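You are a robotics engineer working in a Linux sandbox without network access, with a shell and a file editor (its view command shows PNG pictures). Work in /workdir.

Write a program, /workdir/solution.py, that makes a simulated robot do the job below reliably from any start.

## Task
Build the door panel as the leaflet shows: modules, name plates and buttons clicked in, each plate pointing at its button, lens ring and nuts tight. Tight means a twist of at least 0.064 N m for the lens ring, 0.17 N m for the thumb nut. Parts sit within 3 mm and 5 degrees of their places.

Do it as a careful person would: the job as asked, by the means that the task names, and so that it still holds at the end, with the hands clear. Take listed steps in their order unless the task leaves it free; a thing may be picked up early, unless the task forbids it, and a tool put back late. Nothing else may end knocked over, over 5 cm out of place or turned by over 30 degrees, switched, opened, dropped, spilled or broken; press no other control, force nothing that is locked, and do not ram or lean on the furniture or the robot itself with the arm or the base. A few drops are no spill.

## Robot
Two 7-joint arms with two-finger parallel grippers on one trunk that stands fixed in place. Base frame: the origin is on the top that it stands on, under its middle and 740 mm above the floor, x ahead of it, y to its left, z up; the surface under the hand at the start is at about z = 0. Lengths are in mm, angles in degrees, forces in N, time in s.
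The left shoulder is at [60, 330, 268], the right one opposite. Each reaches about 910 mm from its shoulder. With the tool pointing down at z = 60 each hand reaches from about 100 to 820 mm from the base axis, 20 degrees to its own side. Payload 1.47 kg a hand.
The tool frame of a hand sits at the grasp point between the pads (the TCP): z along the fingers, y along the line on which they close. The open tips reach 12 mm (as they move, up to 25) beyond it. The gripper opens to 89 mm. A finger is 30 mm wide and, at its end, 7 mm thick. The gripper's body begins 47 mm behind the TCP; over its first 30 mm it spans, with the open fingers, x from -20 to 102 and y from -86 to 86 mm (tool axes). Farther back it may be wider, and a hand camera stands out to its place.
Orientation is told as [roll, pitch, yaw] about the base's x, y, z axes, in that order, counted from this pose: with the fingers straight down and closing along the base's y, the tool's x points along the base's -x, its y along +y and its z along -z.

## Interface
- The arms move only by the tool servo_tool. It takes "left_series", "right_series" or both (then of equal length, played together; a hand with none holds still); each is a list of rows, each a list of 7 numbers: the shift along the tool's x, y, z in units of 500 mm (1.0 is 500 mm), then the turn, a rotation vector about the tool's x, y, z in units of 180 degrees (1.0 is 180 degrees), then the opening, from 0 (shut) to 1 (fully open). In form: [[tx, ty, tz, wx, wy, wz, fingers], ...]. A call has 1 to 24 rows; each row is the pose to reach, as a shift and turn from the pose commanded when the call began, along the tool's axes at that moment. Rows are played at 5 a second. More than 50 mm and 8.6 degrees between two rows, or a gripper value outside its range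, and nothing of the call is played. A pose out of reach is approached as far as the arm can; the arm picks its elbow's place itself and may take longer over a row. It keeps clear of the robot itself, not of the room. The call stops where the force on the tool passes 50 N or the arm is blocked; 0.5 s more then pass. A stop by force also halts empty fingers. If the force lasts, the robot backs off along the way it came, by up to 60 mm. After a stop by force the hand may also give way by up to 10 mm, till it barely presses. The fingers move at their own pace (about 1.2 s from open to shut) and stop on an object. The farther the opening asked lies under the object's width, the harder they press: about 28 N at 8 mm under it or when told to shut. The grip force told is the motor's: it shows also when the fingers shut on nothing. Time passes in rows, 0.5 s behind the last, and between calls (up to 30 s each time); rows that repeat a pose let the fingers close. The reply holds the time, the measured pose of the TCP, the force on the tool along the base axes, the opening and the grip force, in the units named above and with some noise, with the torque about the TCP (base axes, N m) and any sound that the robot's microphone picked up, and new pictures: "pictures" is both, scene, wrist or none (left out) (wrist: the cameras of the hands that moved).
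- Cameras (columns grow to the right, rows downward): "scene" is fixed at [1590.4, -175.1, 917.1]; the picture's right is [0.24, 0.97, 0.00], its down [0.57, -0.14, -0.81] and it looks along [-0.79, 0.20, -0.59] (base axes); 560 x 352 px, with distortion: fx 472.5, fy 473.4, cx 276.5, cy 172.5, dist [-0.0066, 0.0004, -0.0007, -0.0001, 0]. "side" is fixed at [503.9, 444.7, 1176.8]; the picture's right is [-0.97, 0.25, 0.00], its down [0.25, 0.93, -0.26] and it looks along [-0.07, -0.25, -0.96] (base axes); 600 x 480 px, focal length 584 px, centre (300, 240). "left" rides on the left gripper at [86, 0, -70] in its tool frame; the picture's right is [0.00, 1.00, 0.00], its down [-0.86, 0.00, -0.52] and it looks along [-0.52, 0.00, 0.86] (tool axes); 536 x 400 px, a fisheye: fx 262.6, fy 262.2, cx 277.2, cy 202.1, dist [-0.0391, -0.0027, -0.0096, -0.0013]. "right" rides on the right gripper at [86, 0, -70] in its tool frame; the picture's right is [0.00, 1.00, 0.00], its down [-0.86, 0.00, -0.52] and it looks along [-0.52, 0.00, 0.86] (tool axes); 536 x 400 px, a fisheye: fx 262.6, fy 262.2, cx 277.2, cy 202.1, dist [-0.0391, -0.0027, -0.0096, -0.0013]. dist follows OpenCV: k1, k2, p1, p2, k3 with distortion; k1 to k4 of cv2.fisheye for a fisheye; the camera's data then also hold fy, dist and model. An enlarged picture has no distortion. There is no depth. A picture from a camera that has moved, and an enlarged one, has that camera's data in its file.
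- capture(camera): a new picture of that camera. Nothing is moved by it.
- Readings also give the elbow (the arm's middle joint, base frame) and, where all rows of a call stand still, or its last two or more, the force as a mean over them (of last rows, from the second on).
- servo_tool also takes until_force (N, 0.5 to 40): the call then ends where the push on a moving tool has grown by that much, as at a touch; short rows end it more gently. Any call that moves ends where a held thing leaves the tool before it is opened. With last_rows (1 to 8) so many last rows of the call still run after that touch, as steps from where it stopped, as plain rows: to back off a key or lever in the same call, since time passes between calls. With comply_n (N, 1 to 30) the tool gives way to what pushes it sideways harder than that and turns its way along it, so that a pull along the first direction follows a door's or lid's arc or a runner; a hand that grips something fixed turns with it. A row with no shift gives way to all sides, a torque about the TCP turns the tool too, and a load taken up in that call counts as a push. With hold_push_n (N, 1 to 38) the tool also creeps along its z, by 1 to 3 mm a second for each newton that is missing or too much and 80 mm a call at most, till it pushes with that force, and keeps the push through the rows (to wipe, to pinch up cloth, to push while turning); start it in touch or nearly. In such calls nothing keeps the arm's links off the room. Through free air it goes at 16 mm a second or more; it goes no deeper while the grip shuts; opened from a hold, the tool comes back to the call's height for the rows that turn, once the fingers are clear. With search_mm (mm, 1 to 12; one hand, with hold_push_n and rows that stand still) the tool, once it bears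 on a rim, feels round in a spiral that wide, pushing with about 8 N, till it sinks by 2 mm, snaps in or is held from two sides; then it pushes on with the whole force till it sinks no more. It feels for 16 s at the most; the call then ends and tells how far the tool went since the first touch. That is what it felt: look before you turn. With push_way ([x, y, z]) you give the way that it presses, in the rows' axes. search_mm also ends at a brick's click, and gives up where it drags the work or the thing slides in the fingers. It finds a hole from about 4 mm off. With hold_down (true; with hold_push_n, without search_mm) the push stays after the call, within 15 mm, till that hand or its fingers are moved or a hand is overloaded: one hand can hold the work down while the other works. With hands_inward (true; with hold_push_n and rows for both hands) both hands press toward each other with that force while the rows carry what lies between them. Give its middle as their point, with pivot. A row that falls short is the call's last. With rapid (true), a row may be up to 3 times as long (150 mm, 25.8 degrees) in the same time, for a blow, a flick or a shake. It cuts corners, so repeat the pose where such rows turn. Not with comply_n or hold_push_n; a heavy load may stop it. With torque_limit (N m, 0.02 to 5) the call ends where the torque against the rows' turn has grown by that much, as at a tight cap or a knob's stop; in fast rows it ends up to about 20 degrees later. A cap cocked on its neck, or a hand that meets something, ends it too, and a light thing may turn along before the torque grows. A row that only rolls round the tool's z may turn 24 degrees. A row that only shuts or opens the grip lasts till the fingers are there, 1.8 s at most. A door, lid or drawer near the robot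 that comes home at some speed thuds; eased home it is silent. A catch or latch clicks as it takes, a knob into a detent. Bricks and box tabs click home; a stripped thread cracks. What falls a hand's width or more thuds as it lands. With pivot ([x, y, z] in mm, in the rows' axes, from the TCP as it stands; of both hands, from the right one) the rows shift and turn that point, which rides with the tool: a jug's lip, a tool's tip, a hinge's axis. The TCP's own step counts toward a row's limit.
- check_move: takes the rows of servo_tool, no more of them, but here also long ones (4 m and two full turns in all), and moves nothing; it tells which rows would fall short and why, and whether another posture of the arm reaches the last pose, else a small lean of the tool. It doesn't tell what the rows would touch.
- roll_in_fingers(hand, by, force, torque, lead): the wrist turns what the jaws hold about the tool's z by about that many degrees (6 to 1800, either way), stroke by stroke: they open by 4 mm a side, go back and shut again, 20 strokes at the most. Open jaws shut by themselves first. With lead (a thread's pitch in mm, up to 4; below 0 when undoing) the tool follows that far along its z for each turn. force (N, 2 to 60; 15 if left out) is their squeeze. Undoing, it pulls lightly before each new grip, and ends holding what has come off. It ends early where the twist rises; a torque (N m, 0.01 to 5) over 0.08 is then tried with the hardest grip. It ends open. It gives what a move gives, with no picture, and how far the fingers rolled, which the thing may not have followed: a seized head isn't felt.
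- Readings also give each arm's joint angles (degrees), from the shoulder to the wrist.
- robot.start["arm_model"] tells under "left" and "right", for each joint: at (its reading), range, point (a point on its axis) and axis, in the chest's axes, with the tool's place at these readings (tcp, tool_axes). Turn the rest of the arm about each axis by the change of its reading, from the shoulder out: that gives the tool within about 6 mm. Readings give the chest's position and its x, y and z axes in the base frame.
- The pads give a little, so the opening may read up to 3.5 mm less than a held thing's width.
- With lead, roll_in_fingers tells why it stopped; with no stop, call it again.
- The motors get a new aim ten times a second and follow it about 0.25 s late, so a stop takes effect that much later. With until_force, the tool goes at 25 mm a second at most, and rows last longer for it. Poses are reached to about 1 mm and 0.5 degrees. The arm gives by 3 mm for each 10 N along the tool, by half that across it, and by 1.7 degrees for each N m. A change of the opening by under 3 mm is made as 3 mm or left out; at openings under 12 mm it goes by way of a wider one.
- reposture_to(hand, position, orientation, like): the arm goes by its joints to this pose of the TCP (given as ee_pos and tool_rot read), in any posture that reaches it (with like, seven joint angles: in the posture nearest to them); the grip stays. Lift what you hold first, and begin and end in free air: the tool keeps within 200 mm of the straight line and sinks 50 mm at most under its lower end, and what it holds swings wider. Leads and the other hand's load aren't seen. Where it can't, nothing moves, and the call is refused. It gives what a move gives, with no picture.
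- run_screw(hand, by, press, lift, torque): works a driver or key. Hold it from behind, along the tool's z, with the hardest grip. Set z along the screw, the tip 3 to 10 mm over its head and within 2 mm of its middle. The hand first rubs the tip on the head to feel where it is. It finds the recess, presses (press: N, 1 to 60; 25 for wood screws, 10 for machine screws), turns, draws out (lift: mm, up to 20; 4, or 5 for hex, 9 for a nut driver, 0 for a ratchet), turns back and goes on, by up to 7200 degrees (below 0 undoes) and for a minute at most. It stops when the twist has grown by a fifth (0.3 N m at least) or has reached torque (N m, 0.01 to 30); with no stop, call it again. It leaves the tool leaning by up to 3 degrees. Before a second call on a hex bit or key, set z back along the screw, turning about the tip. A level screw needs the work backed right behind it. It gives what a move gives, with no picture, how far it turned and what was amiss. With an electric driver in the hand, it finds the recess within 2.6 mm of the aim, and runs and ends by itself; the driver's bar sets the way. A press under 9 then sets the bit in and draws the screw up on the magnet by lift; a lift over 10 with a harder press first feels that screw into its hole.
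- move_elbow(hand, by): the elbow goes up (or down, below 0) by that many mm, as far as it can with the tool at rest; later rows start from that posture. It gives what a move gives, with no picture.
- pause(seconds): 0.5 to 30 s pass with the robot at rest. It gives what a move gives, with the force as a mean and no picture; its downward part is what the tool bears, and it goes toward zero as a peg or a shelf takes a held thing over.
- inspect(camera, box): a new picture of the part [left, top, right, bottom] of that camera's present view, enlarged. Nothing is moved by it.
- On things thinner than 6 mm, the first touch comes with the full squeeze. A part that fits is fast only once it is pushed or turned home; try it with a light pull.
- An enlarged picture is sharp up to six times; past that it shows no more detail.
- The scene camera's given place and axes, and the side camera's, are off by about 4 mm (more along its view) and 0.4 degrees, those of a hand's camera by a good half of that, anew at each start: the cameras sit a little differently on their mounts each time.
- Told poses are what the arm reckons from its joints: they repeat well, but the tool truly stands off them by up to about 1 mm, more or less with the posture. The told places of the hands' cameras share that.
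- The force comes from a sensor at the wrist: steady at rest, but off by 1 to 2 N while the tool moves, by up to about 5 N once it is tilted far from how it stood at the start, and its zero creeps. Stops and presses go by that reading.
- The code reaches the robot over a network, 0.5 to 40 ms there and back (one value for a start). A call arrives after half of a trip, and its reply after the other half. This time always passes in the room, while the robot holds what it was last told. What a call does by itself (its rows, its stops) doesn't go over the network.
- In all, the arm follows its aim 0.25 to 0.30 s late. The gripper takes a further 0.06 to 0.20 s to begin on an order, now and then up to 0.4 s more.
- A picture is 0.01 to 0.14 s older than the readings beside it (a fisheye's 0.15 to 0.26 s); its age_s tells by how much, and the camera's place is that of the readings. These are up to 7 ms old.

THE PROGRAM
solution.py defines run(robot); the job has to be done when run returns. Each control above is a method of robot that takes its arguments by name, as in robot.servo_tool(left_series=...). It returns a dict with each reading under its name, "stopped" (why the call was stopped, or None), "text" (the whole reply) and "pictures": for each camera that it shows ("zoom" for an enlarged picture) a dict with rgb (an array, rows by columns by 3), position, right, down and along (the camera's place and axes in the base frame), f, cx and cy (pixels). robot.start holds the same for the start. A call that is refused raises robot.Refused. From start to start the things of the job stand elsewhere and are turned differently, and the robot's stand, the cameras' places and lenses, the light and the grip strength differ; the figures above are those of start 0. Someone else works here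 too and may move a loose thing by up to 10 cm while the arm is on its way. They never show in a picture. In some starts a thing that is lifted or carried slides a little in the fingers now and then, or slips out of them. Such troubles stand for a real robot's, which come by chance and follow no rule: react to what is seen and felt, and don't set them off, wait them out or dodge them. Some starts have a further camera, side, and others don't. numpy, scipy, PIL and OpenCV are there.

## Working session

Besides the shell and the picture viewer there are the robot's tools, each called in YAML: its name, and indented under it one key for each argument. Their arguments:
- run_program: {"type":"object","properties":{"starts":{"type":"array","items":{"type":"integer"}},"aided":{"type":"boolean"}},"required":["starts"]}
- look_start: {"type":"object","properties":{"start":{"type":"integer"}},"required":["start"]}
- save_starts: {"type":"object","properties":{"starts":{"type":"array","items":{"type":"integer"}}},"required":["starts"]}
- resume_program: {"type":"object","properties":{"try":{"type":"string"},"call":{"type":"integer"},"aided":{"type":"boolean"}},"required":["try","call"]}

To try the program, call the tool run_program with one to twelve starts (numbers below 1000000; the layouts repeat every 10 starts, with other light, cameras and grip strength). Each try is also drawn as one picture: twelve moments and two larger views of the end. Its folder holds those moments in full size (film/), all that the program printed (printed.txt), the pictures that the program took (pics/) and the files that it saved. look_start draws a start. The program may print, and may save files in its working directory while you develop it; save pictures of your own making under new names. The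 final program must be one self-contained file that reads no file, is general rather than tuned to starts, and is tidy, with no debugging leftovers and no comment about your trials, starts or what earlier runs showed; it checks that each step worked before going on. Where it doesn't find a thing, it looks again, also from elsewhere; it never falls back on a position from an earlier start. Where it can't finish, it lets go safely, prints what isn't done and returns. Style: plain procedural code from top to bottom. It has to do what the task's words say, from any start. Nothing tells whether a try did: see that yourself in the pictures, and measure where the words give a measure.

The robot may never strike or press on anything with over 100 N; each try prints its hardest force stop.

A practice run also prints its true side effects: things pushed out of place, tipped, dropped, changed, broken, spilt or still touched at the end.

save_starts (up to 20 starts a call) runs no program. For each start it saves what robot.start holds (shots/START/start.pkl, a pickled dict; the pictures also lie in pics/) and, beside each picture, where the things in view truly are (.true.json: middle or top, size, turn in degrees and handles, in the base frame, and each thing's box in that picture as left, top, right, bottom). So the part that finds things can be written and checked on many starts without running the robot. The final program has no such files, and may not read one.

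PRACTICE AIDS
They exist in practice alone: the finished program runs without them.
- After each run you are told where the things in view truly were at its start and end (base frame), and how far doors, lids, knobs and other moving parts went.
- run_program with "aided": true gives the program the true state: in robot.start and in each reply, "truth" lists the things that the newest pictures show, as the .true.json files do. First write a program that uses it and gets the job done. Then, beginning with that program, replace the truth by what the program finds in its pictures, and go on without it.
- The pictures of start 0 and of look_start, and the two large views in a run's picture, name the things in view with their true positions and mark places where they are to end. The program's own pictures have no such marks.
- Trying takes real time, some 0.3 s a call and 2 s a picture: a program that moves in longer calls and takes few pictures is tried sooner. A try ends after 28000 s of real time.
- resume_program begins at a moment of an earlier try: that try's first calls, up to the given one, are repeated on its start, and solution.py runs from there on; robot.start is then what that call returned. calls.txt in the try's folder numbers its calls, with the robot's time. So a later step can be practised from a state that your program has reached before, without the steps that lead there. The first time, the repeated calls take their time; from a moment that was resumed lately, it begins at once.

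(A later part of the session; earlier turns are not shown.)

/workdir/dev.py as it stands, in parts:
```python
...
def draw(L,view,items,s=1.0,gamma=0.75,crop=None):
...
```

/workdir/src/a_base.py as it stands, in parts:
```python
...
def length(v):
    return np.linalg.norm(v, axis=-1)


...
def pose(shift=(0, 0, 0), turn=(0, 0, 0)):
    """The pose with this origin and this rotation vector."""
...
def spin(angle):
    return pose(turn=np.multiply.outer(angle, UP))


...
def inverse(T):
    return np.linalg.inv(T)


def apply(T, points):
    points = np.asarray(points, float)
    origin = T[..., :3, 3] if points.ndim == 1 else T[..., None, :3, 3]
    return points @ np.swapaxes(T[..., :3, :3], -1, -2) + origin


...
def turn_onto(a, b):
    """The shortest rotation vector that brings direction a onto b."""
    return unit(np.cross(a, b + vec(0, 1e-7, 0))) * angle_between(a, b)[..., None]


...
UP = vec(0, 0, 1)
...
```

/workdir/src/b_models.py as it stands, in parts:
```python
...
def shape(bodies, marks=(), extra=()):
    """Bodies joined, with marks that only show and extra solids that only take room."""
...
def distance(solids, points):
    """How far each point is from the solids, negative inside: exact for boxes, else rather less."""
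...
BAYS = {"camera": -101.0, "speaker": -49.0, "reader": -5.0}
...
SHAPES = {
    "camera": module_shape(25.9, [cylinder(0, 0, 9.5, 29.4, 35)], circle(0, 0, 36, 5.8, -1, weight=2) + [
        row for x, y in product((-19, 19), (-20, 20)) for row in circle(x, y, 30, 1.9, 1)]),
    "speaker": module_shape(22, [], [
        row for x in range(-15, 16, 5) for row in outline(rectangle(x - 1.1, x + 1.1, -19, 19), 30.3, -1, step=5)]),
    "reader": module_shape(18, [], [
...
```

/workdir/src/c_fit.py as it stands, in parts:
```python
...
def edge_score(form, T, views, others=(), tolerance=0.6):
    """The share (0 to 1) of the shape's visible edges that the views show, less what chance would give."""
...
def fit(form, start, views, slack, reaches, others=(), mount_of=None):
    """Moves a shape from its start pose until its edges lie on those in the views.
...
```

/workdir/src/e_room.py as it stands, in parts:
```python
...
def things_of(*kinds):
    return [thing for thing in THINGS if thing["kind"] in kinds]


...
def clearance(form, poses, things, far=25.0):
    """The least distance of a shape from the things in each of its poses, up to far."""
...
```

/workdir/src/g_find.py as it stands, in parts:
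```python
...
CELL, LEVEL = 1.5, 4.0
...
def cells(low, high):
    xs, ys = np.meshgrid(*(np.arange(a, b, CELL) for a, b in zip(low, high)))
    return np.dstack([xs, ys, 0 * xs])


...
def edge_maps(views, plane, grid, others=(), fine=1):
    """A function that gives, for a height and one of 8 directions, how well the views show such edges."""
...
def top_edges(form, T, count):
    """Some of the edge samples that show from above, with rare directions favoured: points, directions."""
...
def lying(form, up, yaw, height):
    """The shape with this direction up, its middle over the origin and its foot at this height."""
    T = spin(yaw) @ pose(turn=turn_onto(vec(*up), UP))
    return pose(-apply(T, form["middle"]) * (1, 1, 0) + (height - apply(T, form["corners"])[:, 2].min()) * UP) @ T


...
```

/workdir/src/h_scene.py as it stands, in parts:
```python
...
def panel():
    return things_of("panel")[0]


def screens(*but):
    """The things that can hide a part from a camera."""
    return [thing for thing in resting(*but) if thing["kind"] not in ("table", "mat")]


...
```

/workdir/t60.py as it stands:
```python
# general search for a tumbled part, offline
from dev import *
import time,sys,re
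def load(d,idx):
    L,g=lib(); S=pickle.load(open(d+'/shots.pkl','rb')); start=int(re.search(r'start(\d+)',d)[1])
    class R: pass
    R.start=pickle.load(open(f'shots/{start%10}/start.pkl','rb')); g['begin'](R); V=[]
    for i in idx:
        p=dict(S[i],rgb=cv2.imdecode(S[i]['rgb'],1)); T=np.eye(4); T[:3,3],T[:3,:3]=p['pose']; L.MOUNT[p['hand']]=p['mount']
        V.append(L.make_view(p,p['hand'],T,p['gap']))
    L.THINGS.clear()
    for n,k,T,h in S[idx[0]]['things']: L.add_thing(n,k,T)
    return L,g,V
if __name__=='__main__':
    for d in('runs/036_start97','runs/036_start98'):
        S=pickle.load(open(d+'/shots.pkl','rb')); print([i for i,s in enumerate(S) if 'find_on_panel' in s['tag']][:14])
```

```bash
cd /workdir && sed -n 1,24p src/a_base.py && sed -n 85,97p src/a_base.py && cat > x/tumble.py <<'EOF'


def any_way_up(form):
    """Directions in a shape's frame, dense enough that one of them is nearly up however it lies."""
    longest = np.argmax(form["size"])
    step = min(15, 1300 / form["size"][longest])
    pitch, roll = np.radians(list(product(step * np.arange(-4, 5), range(0, 360, 15)))).T
    return np.roll(np.c_[np.sin(pitch), np.cos(pitch) * np.cos(roll), np.cos(pitch) * np.sin(roll)], longest, 1)


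def search_space(form, layer, grid):
    """The likeliest poses of a shape over a grid, at any height and any way up."""
    feet, rim = np.arange(-2, 17), int(length(form["size"]) / 2 / CELL) + 2
    stacks = [np.pad([layer(level, direction) for level in range(feet[0], feet[-1] + 27)], ((0, 0), (rim, rim), (rim, rim)))
              for direction in range(8)]
    count, found = round(length(form["size"]) * 0.6), []
    for up in any_way_up(form):
        peaks = []
        for T in spin(np.arange(count) * 360 / count) @ lying(form, up, 0, 0):
            points, directions = top_edges(form, T, 60)
            total = np.zeros((len(feet), *grid.shape[:2]), np.int16)
            for (x, y, z), direction in zip(np.round(points / (CELL, CELL, LEVEL)).astype(int).tolist(), directions):
                total += stacks[direction][z:z + len(feet), rim + y:rim + y + grid.shape[0], rim + x:rim + x + grid.shape[1]]
            foot, row, column = np.unravel_index(np.argmax(total), total.shape)
            peaks.append((total.max(), pose(grid[row, column] + feet[foot] * LEVEL * UP) @ T))
        found += sorted(peaks, key=lambda peak: -peak[0])[:3]
    return sorted(found, key=lambda peak: -peak[0])
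EOF
cat > t61.py <<'EOF'
from t60 import *
d,idx,kind,x=eval(sys.argv[1])
L,g,V=load(d,idx); exec(open('x/tumble.py').read(),g); form=L.SHAPES[kind]; P=L.panel()['pose']
window=L.cells((x-75,-60),(x+75,60)); t=time.time()
layer=L.edge_maps(V,P,window,L.things_of(*L.TALL),fine=3)
F=g['search_space'](form,layer,window); print('search',time.time()-t,len(F)); t=time.time()
R=[]
for k,(s,T) in enumerate(F[:60]):
    T=P@T; c=L.clearance(form,T[None],L.screens(L.panel()))[0]
    T2=L.fit(form,T,V,(3,3,3,8,8,8),(3,2,1.5,1,.7,.5),L.screens(L.panel())); m=L.edge_score(form,T2,V,L.screens(L.panel())); R.append((m,k,s,c,T2))
print('fit',time.time()-t)
for m,k,s,c,T in sorted(R,key=lambda r:-r[0])[:8]: print(k,s,round(c,1),round(m,2),L.apply(T,form['middle']).round(1),T[2,:3].round(2),round(L.clearance(form,T[None],L.screens())[0],1))
print([(s,round(m,2)) for m,k,s,c,T in R[:30]])
T=max(R,key=lambda r:r[0])[4]
cv2.imwrite('v/a.png',np.hstack([cv2.resize(draw(L,v,[(form,T)]),(600,600)) for v in V]))
EOF
python3 t61.py "'runs/036_start98',[178,179],'block',-110"; cp v/a.png v/b.png;  python3 t61.py "'runs/036_start97',[88,89],'reader',0"; python3 -c "
import cv2,numpy as np; cv2.imwrite('/workdir/v/a.png',np.vstack([cv2.imread('/workdir/v/b.png'),cv2.imread('/workdir/v/a.png')]))"
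```

```text
"""Builds the door panel: modules, lens ring, name plates, buttons, rails, end blocks, thumb nuts.

The hand cameras find every part by fitting its edges in several pictures. Each part is then
taken by the hand that reaches it, measured again between the fingers, set in, pressed or screwed
home, and checked. Lengths are in mm, angles in degrees, poses are 4 x 4 matrices.
"""
import re
from contextlib import suppress
from functools import lru_cache
from itertools import combinations, product

import cv2
import numpy as np
from scipy import ndimage
from scipy.spatial.transform import Rotation


class Trouble(Exception):
    """A step did not go as planned."""


# ---------------------------------------------------------------- geometry
# Most of these take a stack of poses or points as well as a single one.



def turn_onto(a, b):
    """The shortest rotation vector that brings direction a onto b."""
    return unit(np.cross(a, b + vec(0, 1e-7, 0))) * angle_between(a, b)[..., None]


def turned_about(T, point, turn):
    return pose(point, turn) @ pose(-np.asarray(point)) @ T


UP = vec(0, 0, 1)
DOWN = pose(turn=(0, 180, 0))
search 16.28887939453125 648
fit 1.218573808670044
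1 2388 -1.4 0.58 [484.7 -50.4  71.6] [0.12 0.26 0.96] -0.7
17 2120 -1.0 0.57 [484.7 -50.3  71.6] [0.11 0.26 0.96] -0.6
0 2389 -1.4 0.57 [484.7 -50.4  71.6] [0.12 0.26 0.96] -0.7
25 2081 -5.4 0.47 [484.8 -50.6  71.4] [ 0.14 -0.26 -0.96] -1.2
26 2071 -5.4 0.46 [484.8 -50.6  71.4] [ 0.14 -0.26 -0.96] -1.2
5 2231 -1.5 0.46 [486.8 -59.2  72.5] [-0.1   0.26 -0.96] -1.1
14 2132 -1.0 0.46 [484.7 -50.3  71.7] [ 0.1  -0.26 -0.96] -0.8
10 2183 -1.5 0.45 [486.9 -59.3  72.7] [-0.12  0.26 -0.96] -1.0
[(np.int16(2389), np.float64(0.57)), (np.int16(2388), np.float64(0.58)), (np.int16(2348), np.float64(0.44)), (np.int16(2334), np.float64(0.15)), (np.int16(2327), np.float64(0.18)), (np.int16(2231), np.float64(0.46)), (np.int16(2210), np.float64(0.16)), (np.int16(2209), np.float64(0.14)), (np.int16(2202), np.float64(0.11)), (np.int16(2200), np.float64(0.43)), (np.int16(2183), np.float64(0.45)), (np.int16(2161), np.float64(0.42)), (np.int16(2154), np.float64(0.18)), (np.int16(2139), np.float64(0.2)), (np.int16(2132), np.float64(0.46)), (np.int16(2124), np.float64(0.14)), (np.int16(2120), np.float64(0.14)), (np.int16(2120), np.float64(0.57)), (np.int16(2115), np.float64(0.15)), (np.int16(2109), np.float64(0.14)), (np.int16(2103), np.float64(0.16)), (np.int16(2098), np.float64(0.14)), (np.int16(2094), np.float64(0.15)), (np.int16(2089), np.float64(0.11)), (np.int16(2082), np.float64(0.23)), (np.int16(2081), np.float64(0.47)), (np.int16(2071), np.float64(0.46)), (np.int16(2067), np.float64(0.14)), (np.int16(2066), np.float64(0.42)), (np.int16(2052), np.float64(0.22))]
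search 10.884024620056152 648
fit 0.7631335258483887
2 4188 -1.4 0.48 [455.7 -39.8  70.1] [ 0.   -0.21 -0.98] 0.7
9 4031 -8.9 0.48 [460.6 -37.9  25.1] [ 0.97  0.01 -0.26] -14.4
1 4222 -8.9 0.47 [460.6 -37.9  25.1] [-0.97  0.01  0.26] -14.2
8 4032 -10.7 0.46 [461.7 -38.4  30.5] [-0.02 -0.02 -1.  ] -14.4
14 3950 -12.4 0.46 [452.  -33.6  32.4] [-0.96  0.27  0.01] -13.6
40 3612 -13.2 0.46 [458.  -36.6  36.9] [-0.26 -0.22 -0.94] -15.0
50 3553 -11.5 0.46 [455.1 -34.6  31.1] [ 0.95 -0.19 -0.26] -14.5
36 3641 -12.4 0.44 [452.1 -33.6  32.3] [ 0.96  0.27 -0.01] -14.3
[(np.int16(4323), np.float64(0.43)), (np.int16(4222), np.float64(0.47)), (np.int16(4188), np.float64(0.48)), (np.int16(4181), np.float64(0.34)), (np.int16(4160), np.float64(0.34)), (np.int16(4122), np.float64(0.38)), (np.int16(4084), np.float64(0.38)), (np.int16(4055), np.float64(0.17)), (np.int16(4032), np.float64(0.46)), (np.int16(4031), np.float64(0.48)), (np.int16(4023), np.float64(0.38)), (np.int16(4005), np.float64(0.21)), (np.int16(3976), np.float64(0.35)), (np.int16(3956), np.float64(0.28)), (np.int16(3950), np.float64(0.46)), (np.int16(3915), np.float64(0.16)), (np.int16(3910), np.float64(0.27)), (np.int16(3826), np.float64(0.31)), (np.int16(3808), np.float64(0.42)), (np.int16(3795), np.float64(0.43)), (np.int16(3773), np.float64(0.15)), (np.int16(3773), np.float64(0.28)), (np.int16(3761), np.float64(0.16)), (np.int16(3757), np.float64(0.37)), (np.int16(3755), np.float64(0.19)), (np.int16(3719), np.float64(0.4)), (np.int16(3713), np.float64(0.37)), (np.int16(3705), np.float64(0.29)), (np.int16(3705), np.float64(0.3)), (np.int16(3687), np.float64(0.26))]
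```

View /workdir/v/a.png

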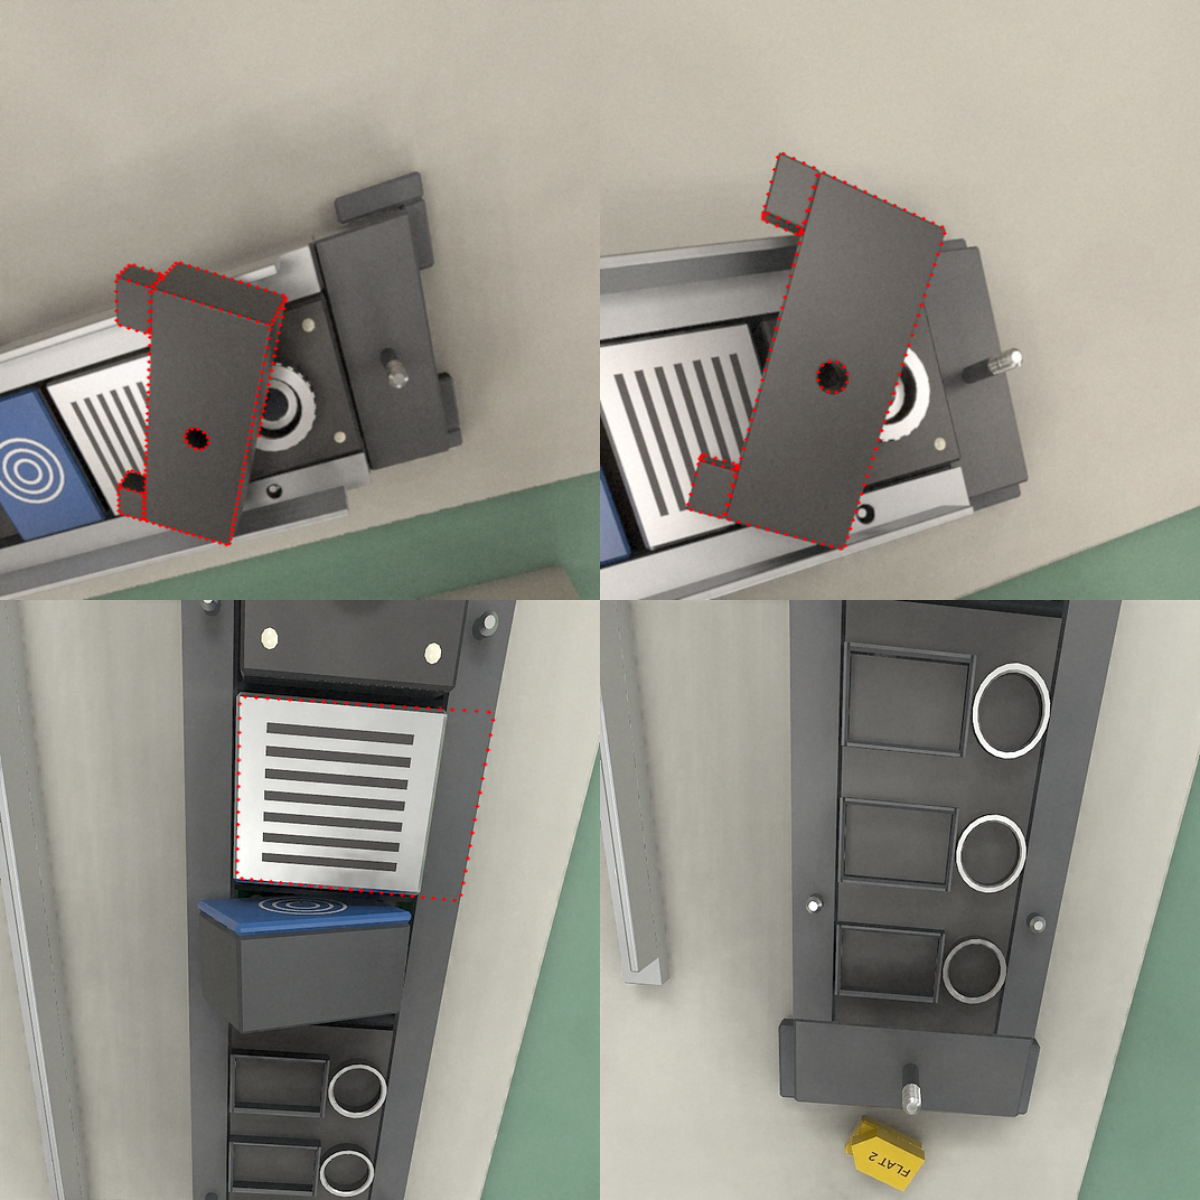

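```bash
cd /workdir && sed -i 's/^print(\[(s,round(m,2)).*$/print([float(round(m,2)) for m,k,s,c,T in R[:60]])/' t61.py && sed -i 's/for v in V\]))$/for v in V[:3]]))/' t61.py && python3 t61.py "'runs/036_start97',[86,87,88,89,90],'reader',0"; cp v/a.png v/b.png; python3 t61.py "'runs/036_start97',[65,66,67],'reader',0"; python3 -c "
import cv2,numpy as np; cv2.imwrite('/workdir/v/a.png',np.vstack([cv2.imread('/workdir/v/b.png'),cv2.imread('/workdir/v/a.png')]))"
```

```text
search 11.438053369522095 648
fit 1.8190841674804688
2 4353 -14.7 0.36 [461.9 -37.   35.5] [-0.02  0.   -1.  ] -13.8
28 3472 -10.0 0.36 [465.4 -39.6  31.4] [ 1.    0.03 -0.07] -14.6
43 3348 -14.7 0.36 [461.9 -37.   35.5] [ 0.02 -0.   -1.  ] -13.7
59 3292 -14.7 0.36 [461.9 -37.   35.5] [ 0.02 -0.   -1.  ] -13.8
7 3773 -9.9 0.35 [463.5 -38.6  30.1] [-0.98 -0.    0.21] -14.6
50 3324 -12.5 0.34 [465.6 -40.1  33.7] [-0.26  0.02 -0.97] -14.7
6 3798 -10.9 0.33 [464.3 -40.8  31.5] [ 0.27  0.   -0.96] -14.4
10 3681 -9.2 0.33 [463.3 -39.6  29.9] [0.97 0.01 0.24] -14.6
[0.3, 0.21, 0.36, 0.24, 0.24, 0.33, 0.33, 0.35, 0.27, 0.24, 0.33, 0.23, 0.21, 0.31, 0.14, 0.21, 0.27, 0.27, 0.25, 0.2, 0.24, 0.2, 0.25, 0.28, 0.24, 0.26, 0.21, 0.3, 0.36, 0.12, 0.2, 0.2, 0.2, 0.19, 0.25, 0.12, 0.14, 0.2, 0.19, 0.25, 0.18, 0.19, 0.21, 0.36, 0.18, 0.22, 0.19, 0.23, 0.27, 0.17, 0.34, 0.26, 0.28, 0.26, 0.16, 0.2, 0.17, 0.25, 0.16, 0.36]
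search 10.91844630241394 648
fit 1.3331127166748047
6 4195 -10.9 0.55 [464.6 -40.7  30.5] [ 0.27 -0.   -0.96] -13.5
44 3512 -11.3 0.54 [461.8 -38.5  28.4] [ 0.97 -0.02 -0.25] -14.8
32 3599 -11.3 0.54 [461.8 -38.5  28.4] [-0.97 -0.02  0.25] -15.0
0 4764 -14.7 0.52 [457.  -32.5  34.4] [ 0.02  0.01 -1.  ] -14.9
36 3570 -10.7 0.5 [454.9 -31.6  28.9] [-0.98 -0.02 -0.21] -14.2
54 3470 -13.3 0.49 [459.1 -35.   30.2] [ 1.  0. -0.] -14.2
26 3641 -13.3 0.48 [459.1 -35.   30.2] [-1.  0.  0.] -14.2
5 4463 -10.9 0.48 [453.7 -29.9  30.6] [-0.26  0.   -0.97] -13.4
[0.52, 0.47, 0.47, 0.47, 0.24, 0.48, 0.55, 0.27, 0.35, 0.34, 0.38, 0.28, 0.46, 0.28, 0.27, 0.42, 0.25, 0.21, 0.2, 0.26, 0.14, 0.28, 0.27, 0.15, 0.26, 0.22, 0.48, 0.24, 0.45, 0.28, 0.21, 0.31, 0.54, 0.31, 0.14, 0.18, 0.5, 0.27, 0.21, 0.25, 0.31, 0.27, 0.21, 0.36, 0.54, 0.21, 0.18, 0.16, 0.22, 0.19, 0.25, 0.25, 0.21, 0.45, 0.49, 0.23, 0.28, 0.29, 0.21, 0.25]
```

View /workdir/v/a.png

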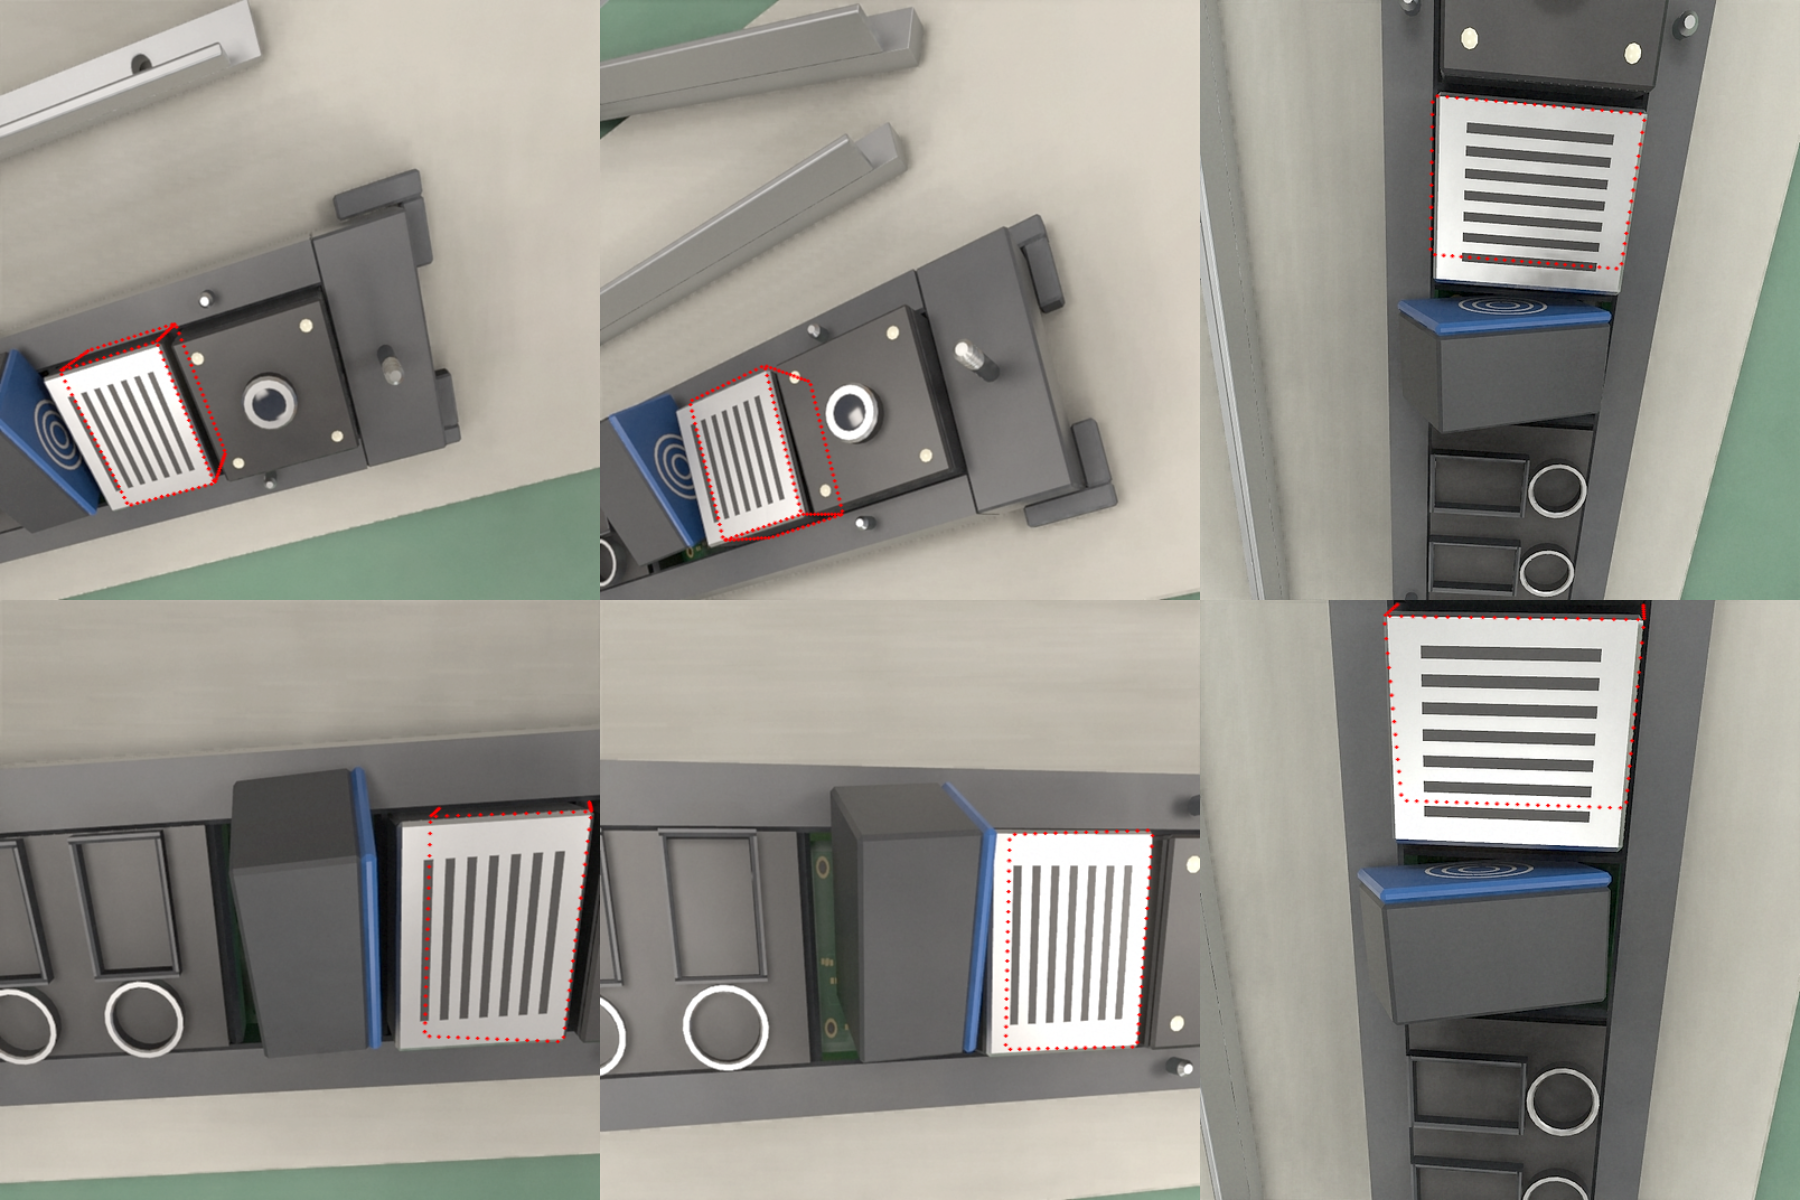

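```bash
cd /workdir && cat > x/tumble.py <<'EOF'


def any_way_up(form):
    """Directions in a shape's frame, dense enough that one of them is nearly up however it lies."""
    longest = np.argmax(form["size"])
    step = min(15, 1300 / form["size"][longest])
    pitch, roll = np.radians(list(product(step * np.arange(-4, 5), range(0, 360, 15)))).T
    return np.roll(np.c_[np.sin(pitch), np.cos(pitch) * np.cos(roll), np.cos(pitch) * np.sin(roll)], longest, 1)


def search_space(form, layer, grid, others):
    """The likeliest poses of a shape over a grid, at any height and any way up."""
    levels, rim = np.arange(-2, 42), int(length(form["size"]) / 2 / CELL) + 2
    stacks = np.array([[layer(level, direction) for level in levels] for direction in range(8)])
    points = apply(panel()["pose"], grid + levels[:, None, None, None] * LEVEL * UP)
    for other in others:
        stacks[:, distance(other["form"]["solids"], apply(inverse(other["pose"]), points)) < 2] = -20
    stacks = np.pad(stacks, ((0, 0), (0, 0), (rim, rim), (rim, rim)))
    count, found = round(length(form["size"]) * 0.6), []
    for up in any_way_up(form):
        peaks = []
        for T in spin(np.arange(count) * 360 / count) @ lying(form, up, 0, 0):
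            points, directions = top_edges(form, T, 60)
            total = np.zeros((19, *grid.shape[:2]), np.int16)
            for (x, y, z), direction in zip(np.round(points / (CELL, CELL, LEVEL)).astype(int).tolist(), directions):
                total += stacks[direction, z:z + 19, rim + y:rim + y + grid.shape[0], rim + x:rim + x + grid.shape[1]]
            foot, row, column = np.unravel_index(np.argmax(total), total.shape)
            peaks.append((total.max(), pose(grid[row, column] + levels[foot] * LEVEL * UP) @ T))
        found += sorted(peaks, key=lambda peak: -peak[0])[:3]
    return sorted(found, key=lambda peak: -peak[0])
EOF
sed -i "s/(form,layer,window)/(form,layer,window,L.screens())/; s/L.screens(L.panel()))/L.screens())/g" t61.py; python3 t61.py "'runs/036_start97',[86,87,88,89,90],'reader',0"; cp v/a.png v/b.png; python3 t61.py "'runs/036_start97',[65,66,67],'reader',0"; python3 -c "
import cv2,numpy as np; cv2.imwrite('/workdir/v/a.png',cv2.resize(np.vstack([cv2.imread('/workdir/v/b.png'),cv2.imread('/workdir/v/a.png')]),None,fx=.7,fy=.7,interpolation=cv2.INTER_AREA))"
```

```text
search 13.143455743789673 648
fit 2.1386303901672363
2 3981 -14.0 0.47 [457.  -32.   35.9] [-0.02  0.01 -1.  ] -13.8
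0 4259 -14.4 0.45 [454.7 -29.5  33. ] [ 1.   -0.01 -0.05] -14.9
1 4243 -14.4 0.45 [454.7 -29.5  33. ] [-1.   -0.01  0.05] -14.3
8 3307 -14.4 0.43 [463.7 -38.3  33.1] [1.   0.02 0.04] -14.0
58 2836 -14.9 0.41 [433.3  -1.   48.3] [-0.89  0.45 -0.01] -14.8
10 3253 -14.4 0.4 [462.  -40.1  33.2] [ 1.   -0.02  0.04] -14.9
23 3039 -14.0 0.39 [462.6 -37.6  36.7] [ 0.03 -0.01 -1.  ] -14.9
27 2999 -14.0 0.38 [461.1 -36.2  37. ] [-0.06 -0.01 -1.  ] -14.9
[0.45, 0.45, 0.47, 0.29, 0.34, 0.27, 0.26, 0.32, 0.43, 0.3, 0.4, 0.15, 0.33, 0.21, 0.25, 0.2, 0.18, 0.22, 0.26, 0.29, 0.21, 0.26, 0.22, 0.39, 0.11, 0.25, 0.2, 0.38, 0.19, 0.21, 0.2, 0.16, 0.13, 0.27, 0.27, 0.19, 0.11, 0.27, 0.2, 0.11, 0.09, 0.12, 0.11, 0.18, 0.17, 0.23, 0.17, 0.07, 0.28, 0.25, 0.17, 0.19, 0.13, 0.17, 0.17, 0.16, 0.32, 0.19, 0.41, 0.18]
search 12.760577917098999 648
fit 1.6998622417449951
1 3717 -14.4 0.43 [455.5 -30.8  32.2] [ 1.   -0.01  0.04] -14.5
2 3677 -14.4 0.43 [455.5 -30.8  32.2] [-1.   -0.01 -0.04] -14.9
0 3809 -14.0 0.41 [457.9 -33.1  36.1] [-0.06  0.01 -1.  ] -14.7
45 2939 -14.0 0.38 [432.5  -1.5  46.5] [0.93 0.36 0.01] -14.9
10 3170 -14.7 0.3 [457.8 -33.8  35.9] [0.96 0.01 0.29] -15.0
5 3259 -13.8 0.3 [460.4 -35.1  41.8] [-0.84  0.02 -0.54] -14.8
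30 3037 -10.0 0.3 [459.9 -34.1  44.8] [ 0.29 -0.   -0.96] -12.5
55 2909 -14.0 0.28 [ 4.337e+02 -1.000e-01  5.180e+01] [ 0.87 -0.49  0.02] -15.0
[0.41, 0.43, 0.43, 0.2, 0.21, 0.3, 0.17, 0.19, 0.21, 0.25, 0.3, 0.26, 0.21, 0.23, 0.18, 0.11, 0.25, 0.15, 0.2, 0.2, 0.25, 0.18, 0.16, 0.19, 0.23, 0.26, 0.24, 0.27, 0.26, 0.13, 0.3, 0.18, 0.26, 0.2, 0.22, 0.23, 0.14, 0.26, 0.25, 0.23, 0.27, 0.15, 0.15, 0.23, 0.14, 0.38, 0.12, 0.18, 0.21, 0.18, 0.21, 0.25, 0.16, 0.27, 0.19, 0.28, 0.14, 0.15, 0.22, 0.17]
```

View /workdir/v/a.png

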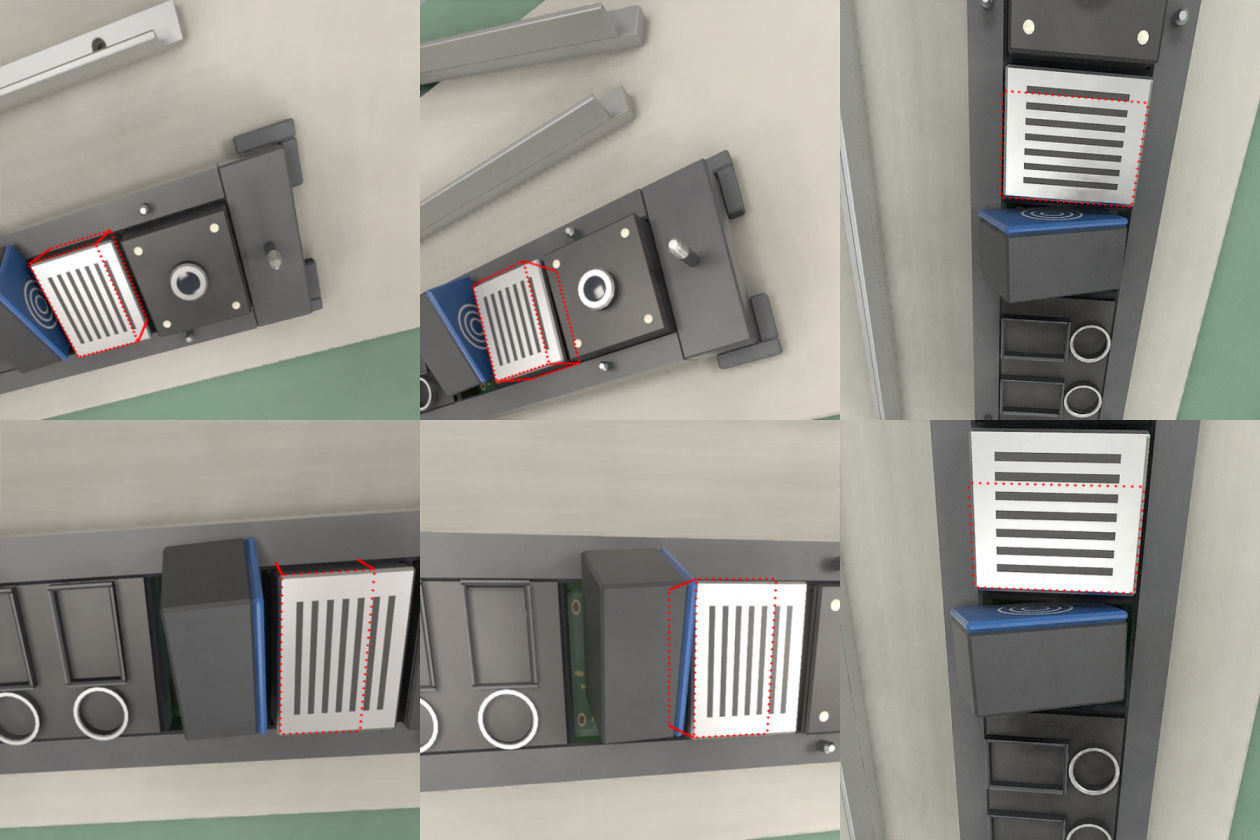

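```bash
cd /workdir && cat > x/tumble.py <<'EOF'


def any_way_up(form):
    """Directions in a shape's frame, dense enough that one of them is nearly up however it lies."""
    longest = np.argmax(form["size"])
    step = min(15, 1300 / form["size"][longest])
    pitch, roll = np.radians(list(product(step * np.arange(-4, 5), range(0, 360, 15)))).T
    return np.roll(np.c_[np.sin(pitch), np.cos(pitch) * np.cos(roll), np.cos(pitch) * np.sin(roll)], longest, 1)


def search_space(kind, layer, grid):
    """The likeliest poses of a part over a grid in the panel's frame, at any height and any way up."""
    form, levels, rim = SHAPES[kind], np.arange(25), int(length(SHAPES[kind]["size"]) / 2 / CELL) + 2
    points = apply(panel()["pose"], grid + levels[:, None, None, None] * LEVEL * UP)
    room = np.min([distance(o["form"]["solids"], apply(inverse(o["pose"]), points)) for o in screens(*[panel()] * (kind in BAYS))], 0)
    stacks = np.array([[layer(level, direction) for level in levels] for direction in range(8)])
    stacks[:, (room < 3) | (distance(panel()["form"]["solids"], apply(inverse(panel()["pose"]), points)) < 3)] = 0
    stacks = np.pad(stacks, ((0, 0), *[(rim, rim)] * 3))
    count, found = round(length(form["size"]) * 0.6), []
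    for up in any_way_up(form):
        peaks = []
        for T in spin(np.arange(count) * 360 / count) @ pose(turn=turn_onto(up, UP)) @ pose(-form["middle"]):
            edges, directions = top_edges(form, T, 60)
            total = np.where(room < form["size"].min() / 2 - 3, np.int16(-9999), np.int16(0))
            for (x, y, z), direction in zip(np.round(edges / (CELL, CELL, LEVEL) + rim).astype(int).tolist(), directions):
                total += stacks[direction, z:z + len(levels), y:y + grid.shape[0], x:x + grid.shape[1]]
            level, row, column = np.unravel_index(np.argmax(total), total.shape)
            peaks.append((total.max(), pose(grid[row, column] + level * LEVEL * UP) @ T))
        found += sorted(peaks, key=lambda peak: -peak[0])[:3]
    return sorted(found, key=lambda peak: -peak[0])
EOF
sed -i "s/(form,layer,window,L.screens())/(kind,layer,window)/; s/c=L.clearance(form,T\[None\],L.screens())/c=L.clearance(form,T[None],L.screens(L.panel()))/" t61.py; python3 t61.py "'runs/036_start97',[86,87,88,89,90],'reader',0"; cp v/a.png v/b.png; python3 t61.py "'runs/036_start98',[178,179],'block',-110"; python3 t61.py "'runs/036_start97',[65,66,67],'reader',0"; python3 -c "
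import cv2,numpy as np; cv2.imwrite('/workdir/v/a.png',cv2.resize(np.vstack([cv2.imread('/workdir/v/b.png'),cv2.imread('/workdir/v/a.png')]),None,fx=.7,fy=.7,interpolation=cv2.INTER_AREA))"
```

```text
search 16.477898597717285 648
fit 2.2974886894226074
1 2948 4.4 0.45 [433.6  -0.5  47.8] [0.9  0.43 0.02] -14.6
0 3021 4.6 0.41 [433.3  -0.9  48.2] [-0.89  0.45 -0.01] -14.9
16 2571 3.5 0.33 [433.7  -0.7  48. ] [-0.89 -0.44 -0.07] -14.8
19 2551 25.0 0.33 [395.   24.9  72.6] [ 0.21  0.01 -0.98] 10.9
56 2434 7.0 0.27 [433.2   1.7  51.9] [0.84 0.51 0.18] -14.7
17 2566 25.0 0.26 [406.   33.6  53.5] [ 0.98  0.21 -0.02] -7.9
36 2496 6.4 0.23 [432.7   0.8  50.9] [ 0.85 -0.5  -0.16] -14.9
2 2923 4.6 0.2 [466.3 -32.2  71.9] [-1.    0.05  0.02] 3.2
[0.41, 0.45, 0.2, 0.11, 0.15, 0.07, 0.15, 0.08, 0.11, 0.19, 0.11, 0.11, 0.14, 0.2, 0.18, 0.17, 0.33, 0.26, 0.19, 0.33, 0.14, 0.11, 0.09, 0.14, 0.14, 0.08, 0.1, 0.15, 0.19, 0.1, 0.1, 0.14, 0.08, 0.08, 0.12, 0.1, 0.23, 0.14, 0.16, 0.13, 0.09, 0.11, 0.13, 0.17, 0.14, 0.17, 0.2, 0.11, 0.14, 0.08, 0.17, 0.2, 0.15, 0.14, 0.08, 0.08, 0.27, 0.1, 0.11, 0.1]
search 23.592031002044678 648
fit 1.4125843048095703
11 2207 -1.5 0.58 [484.7 -50.3  71.6] [0.11 0.26 0.96] -0.6
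1 2410 -0.7 0.58 [484.7 -50.4  71.7] [0.12 0.26 0.96] -0.7
0 2429 -0.7 0.58 [484.7 -50.4  71.7] [0.12 0.26 0.96] -0.7
2 2354 -2.8 0.47 [484.8 -50.5  71.6] [ 0.13 -0.26 -0.96] -1.0
3 2323 -2.8 0.46 [484.8 -50.6  71.5] [ 0.14 -0.26 -0.96] -1.1
6 2244 -1.5 0.46 [486.8 -59.2  72.5] [-0.1   0.26 -0.96] -1.1
13 2165 -1.5 0.45 [484.7 -50.3  71.7] [ 0.1  -0.26 -0.96] -0.9
4 2286 -2.8 0.45 [486.9 -59.4  72.7] [-0.13  0.26 -0.96] -1.0
[0.58, 0.58, 0.47, 0.46, 0.45, 0.14, 0.46, 0.43, 0.18, 0.16, 0.17, 0.58, 0.43, 0.45, 0.18, 0.21, 0.15, 0.14, 0.14, 0.21, 0.12, 0.13, 0.2, 0.15, 0.16, 0.15, 0.15, 0.15, 0.43, 0.11, 0.2, 0.16, 0.2, 0.14, 0.13, 0.15, 0.09, 0.11, 0.11, 0.26, 0.38, 0.15, 0.21, 0.11, 0.13, 0.13, 0.08, 0.22, 0.19, 0.27, 0.15, 0.13, 0.12, 0.16, 0.2, 0.09, 0.15, 0.14, 0.15, 0.09]
search 16.45548105239868 648
fit 2.1355068683624268
30 2613 -0.6 0.3 [455.7 -23.2  68.6] [-1.    0.01  0.03] 0.7
4 2906 0.6 0.29 [455.8 -24.3  67.7] [ 1.    0.06 -0.  ] -1.0
0 3232 4.4 0.29 [4.324e+02 2.000e-01 7.160e+01] [ 0.03  0.02 -1.  ] 3.1
32 2603 -1.8 0.27 [457.1 -21.6  71.7] [-0.98  0.18  0.01] -0.4
37 2579 -7.3 0.25 [456.6 -29.7  67.6] [-0.93  0.23 -0.28] -7.4
54 2501 7.7 0.25 [404.7  27.5  75.1] [-0.24  0.02 -0.97] 6.9
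9 2764 -6.1 0.24 [431.4  -1.5  68.7] [ 0.03  0.27 -0.96] -5.8
6 2787 -8.8 0.24 [456.5 -30.1  64.1] [ 0.94 -0.19 -0.28] -8.9
[0.29, 0.14, 0.12, 0.22, 0.29, 0.15, 0.24, 0.15, 0.18, 0.24, 0.17, 0.24, 0.15, 0.17, 0.17, 0.24, 0.15, 0.2, 0.16, 0.22, 0.11, 0.2, 0.19, 0.22, 0.23, 0.21, 0.11, 0.12, 0.1, 0.13, 0.3, 0.14, 0.27, 0.07, 0.09, 0.12, 0.18, 0.25, 0.15, 0.06, 0.22, 0.13, 0.15, 0.16, 0.14, 0.17, 0.17, 0.15, 0.24, 0.15, 0.11, 0.1, 0.14, 0.24, 0.25, 0.16, 0.13, 0.15, 0.11, 0.14]
```

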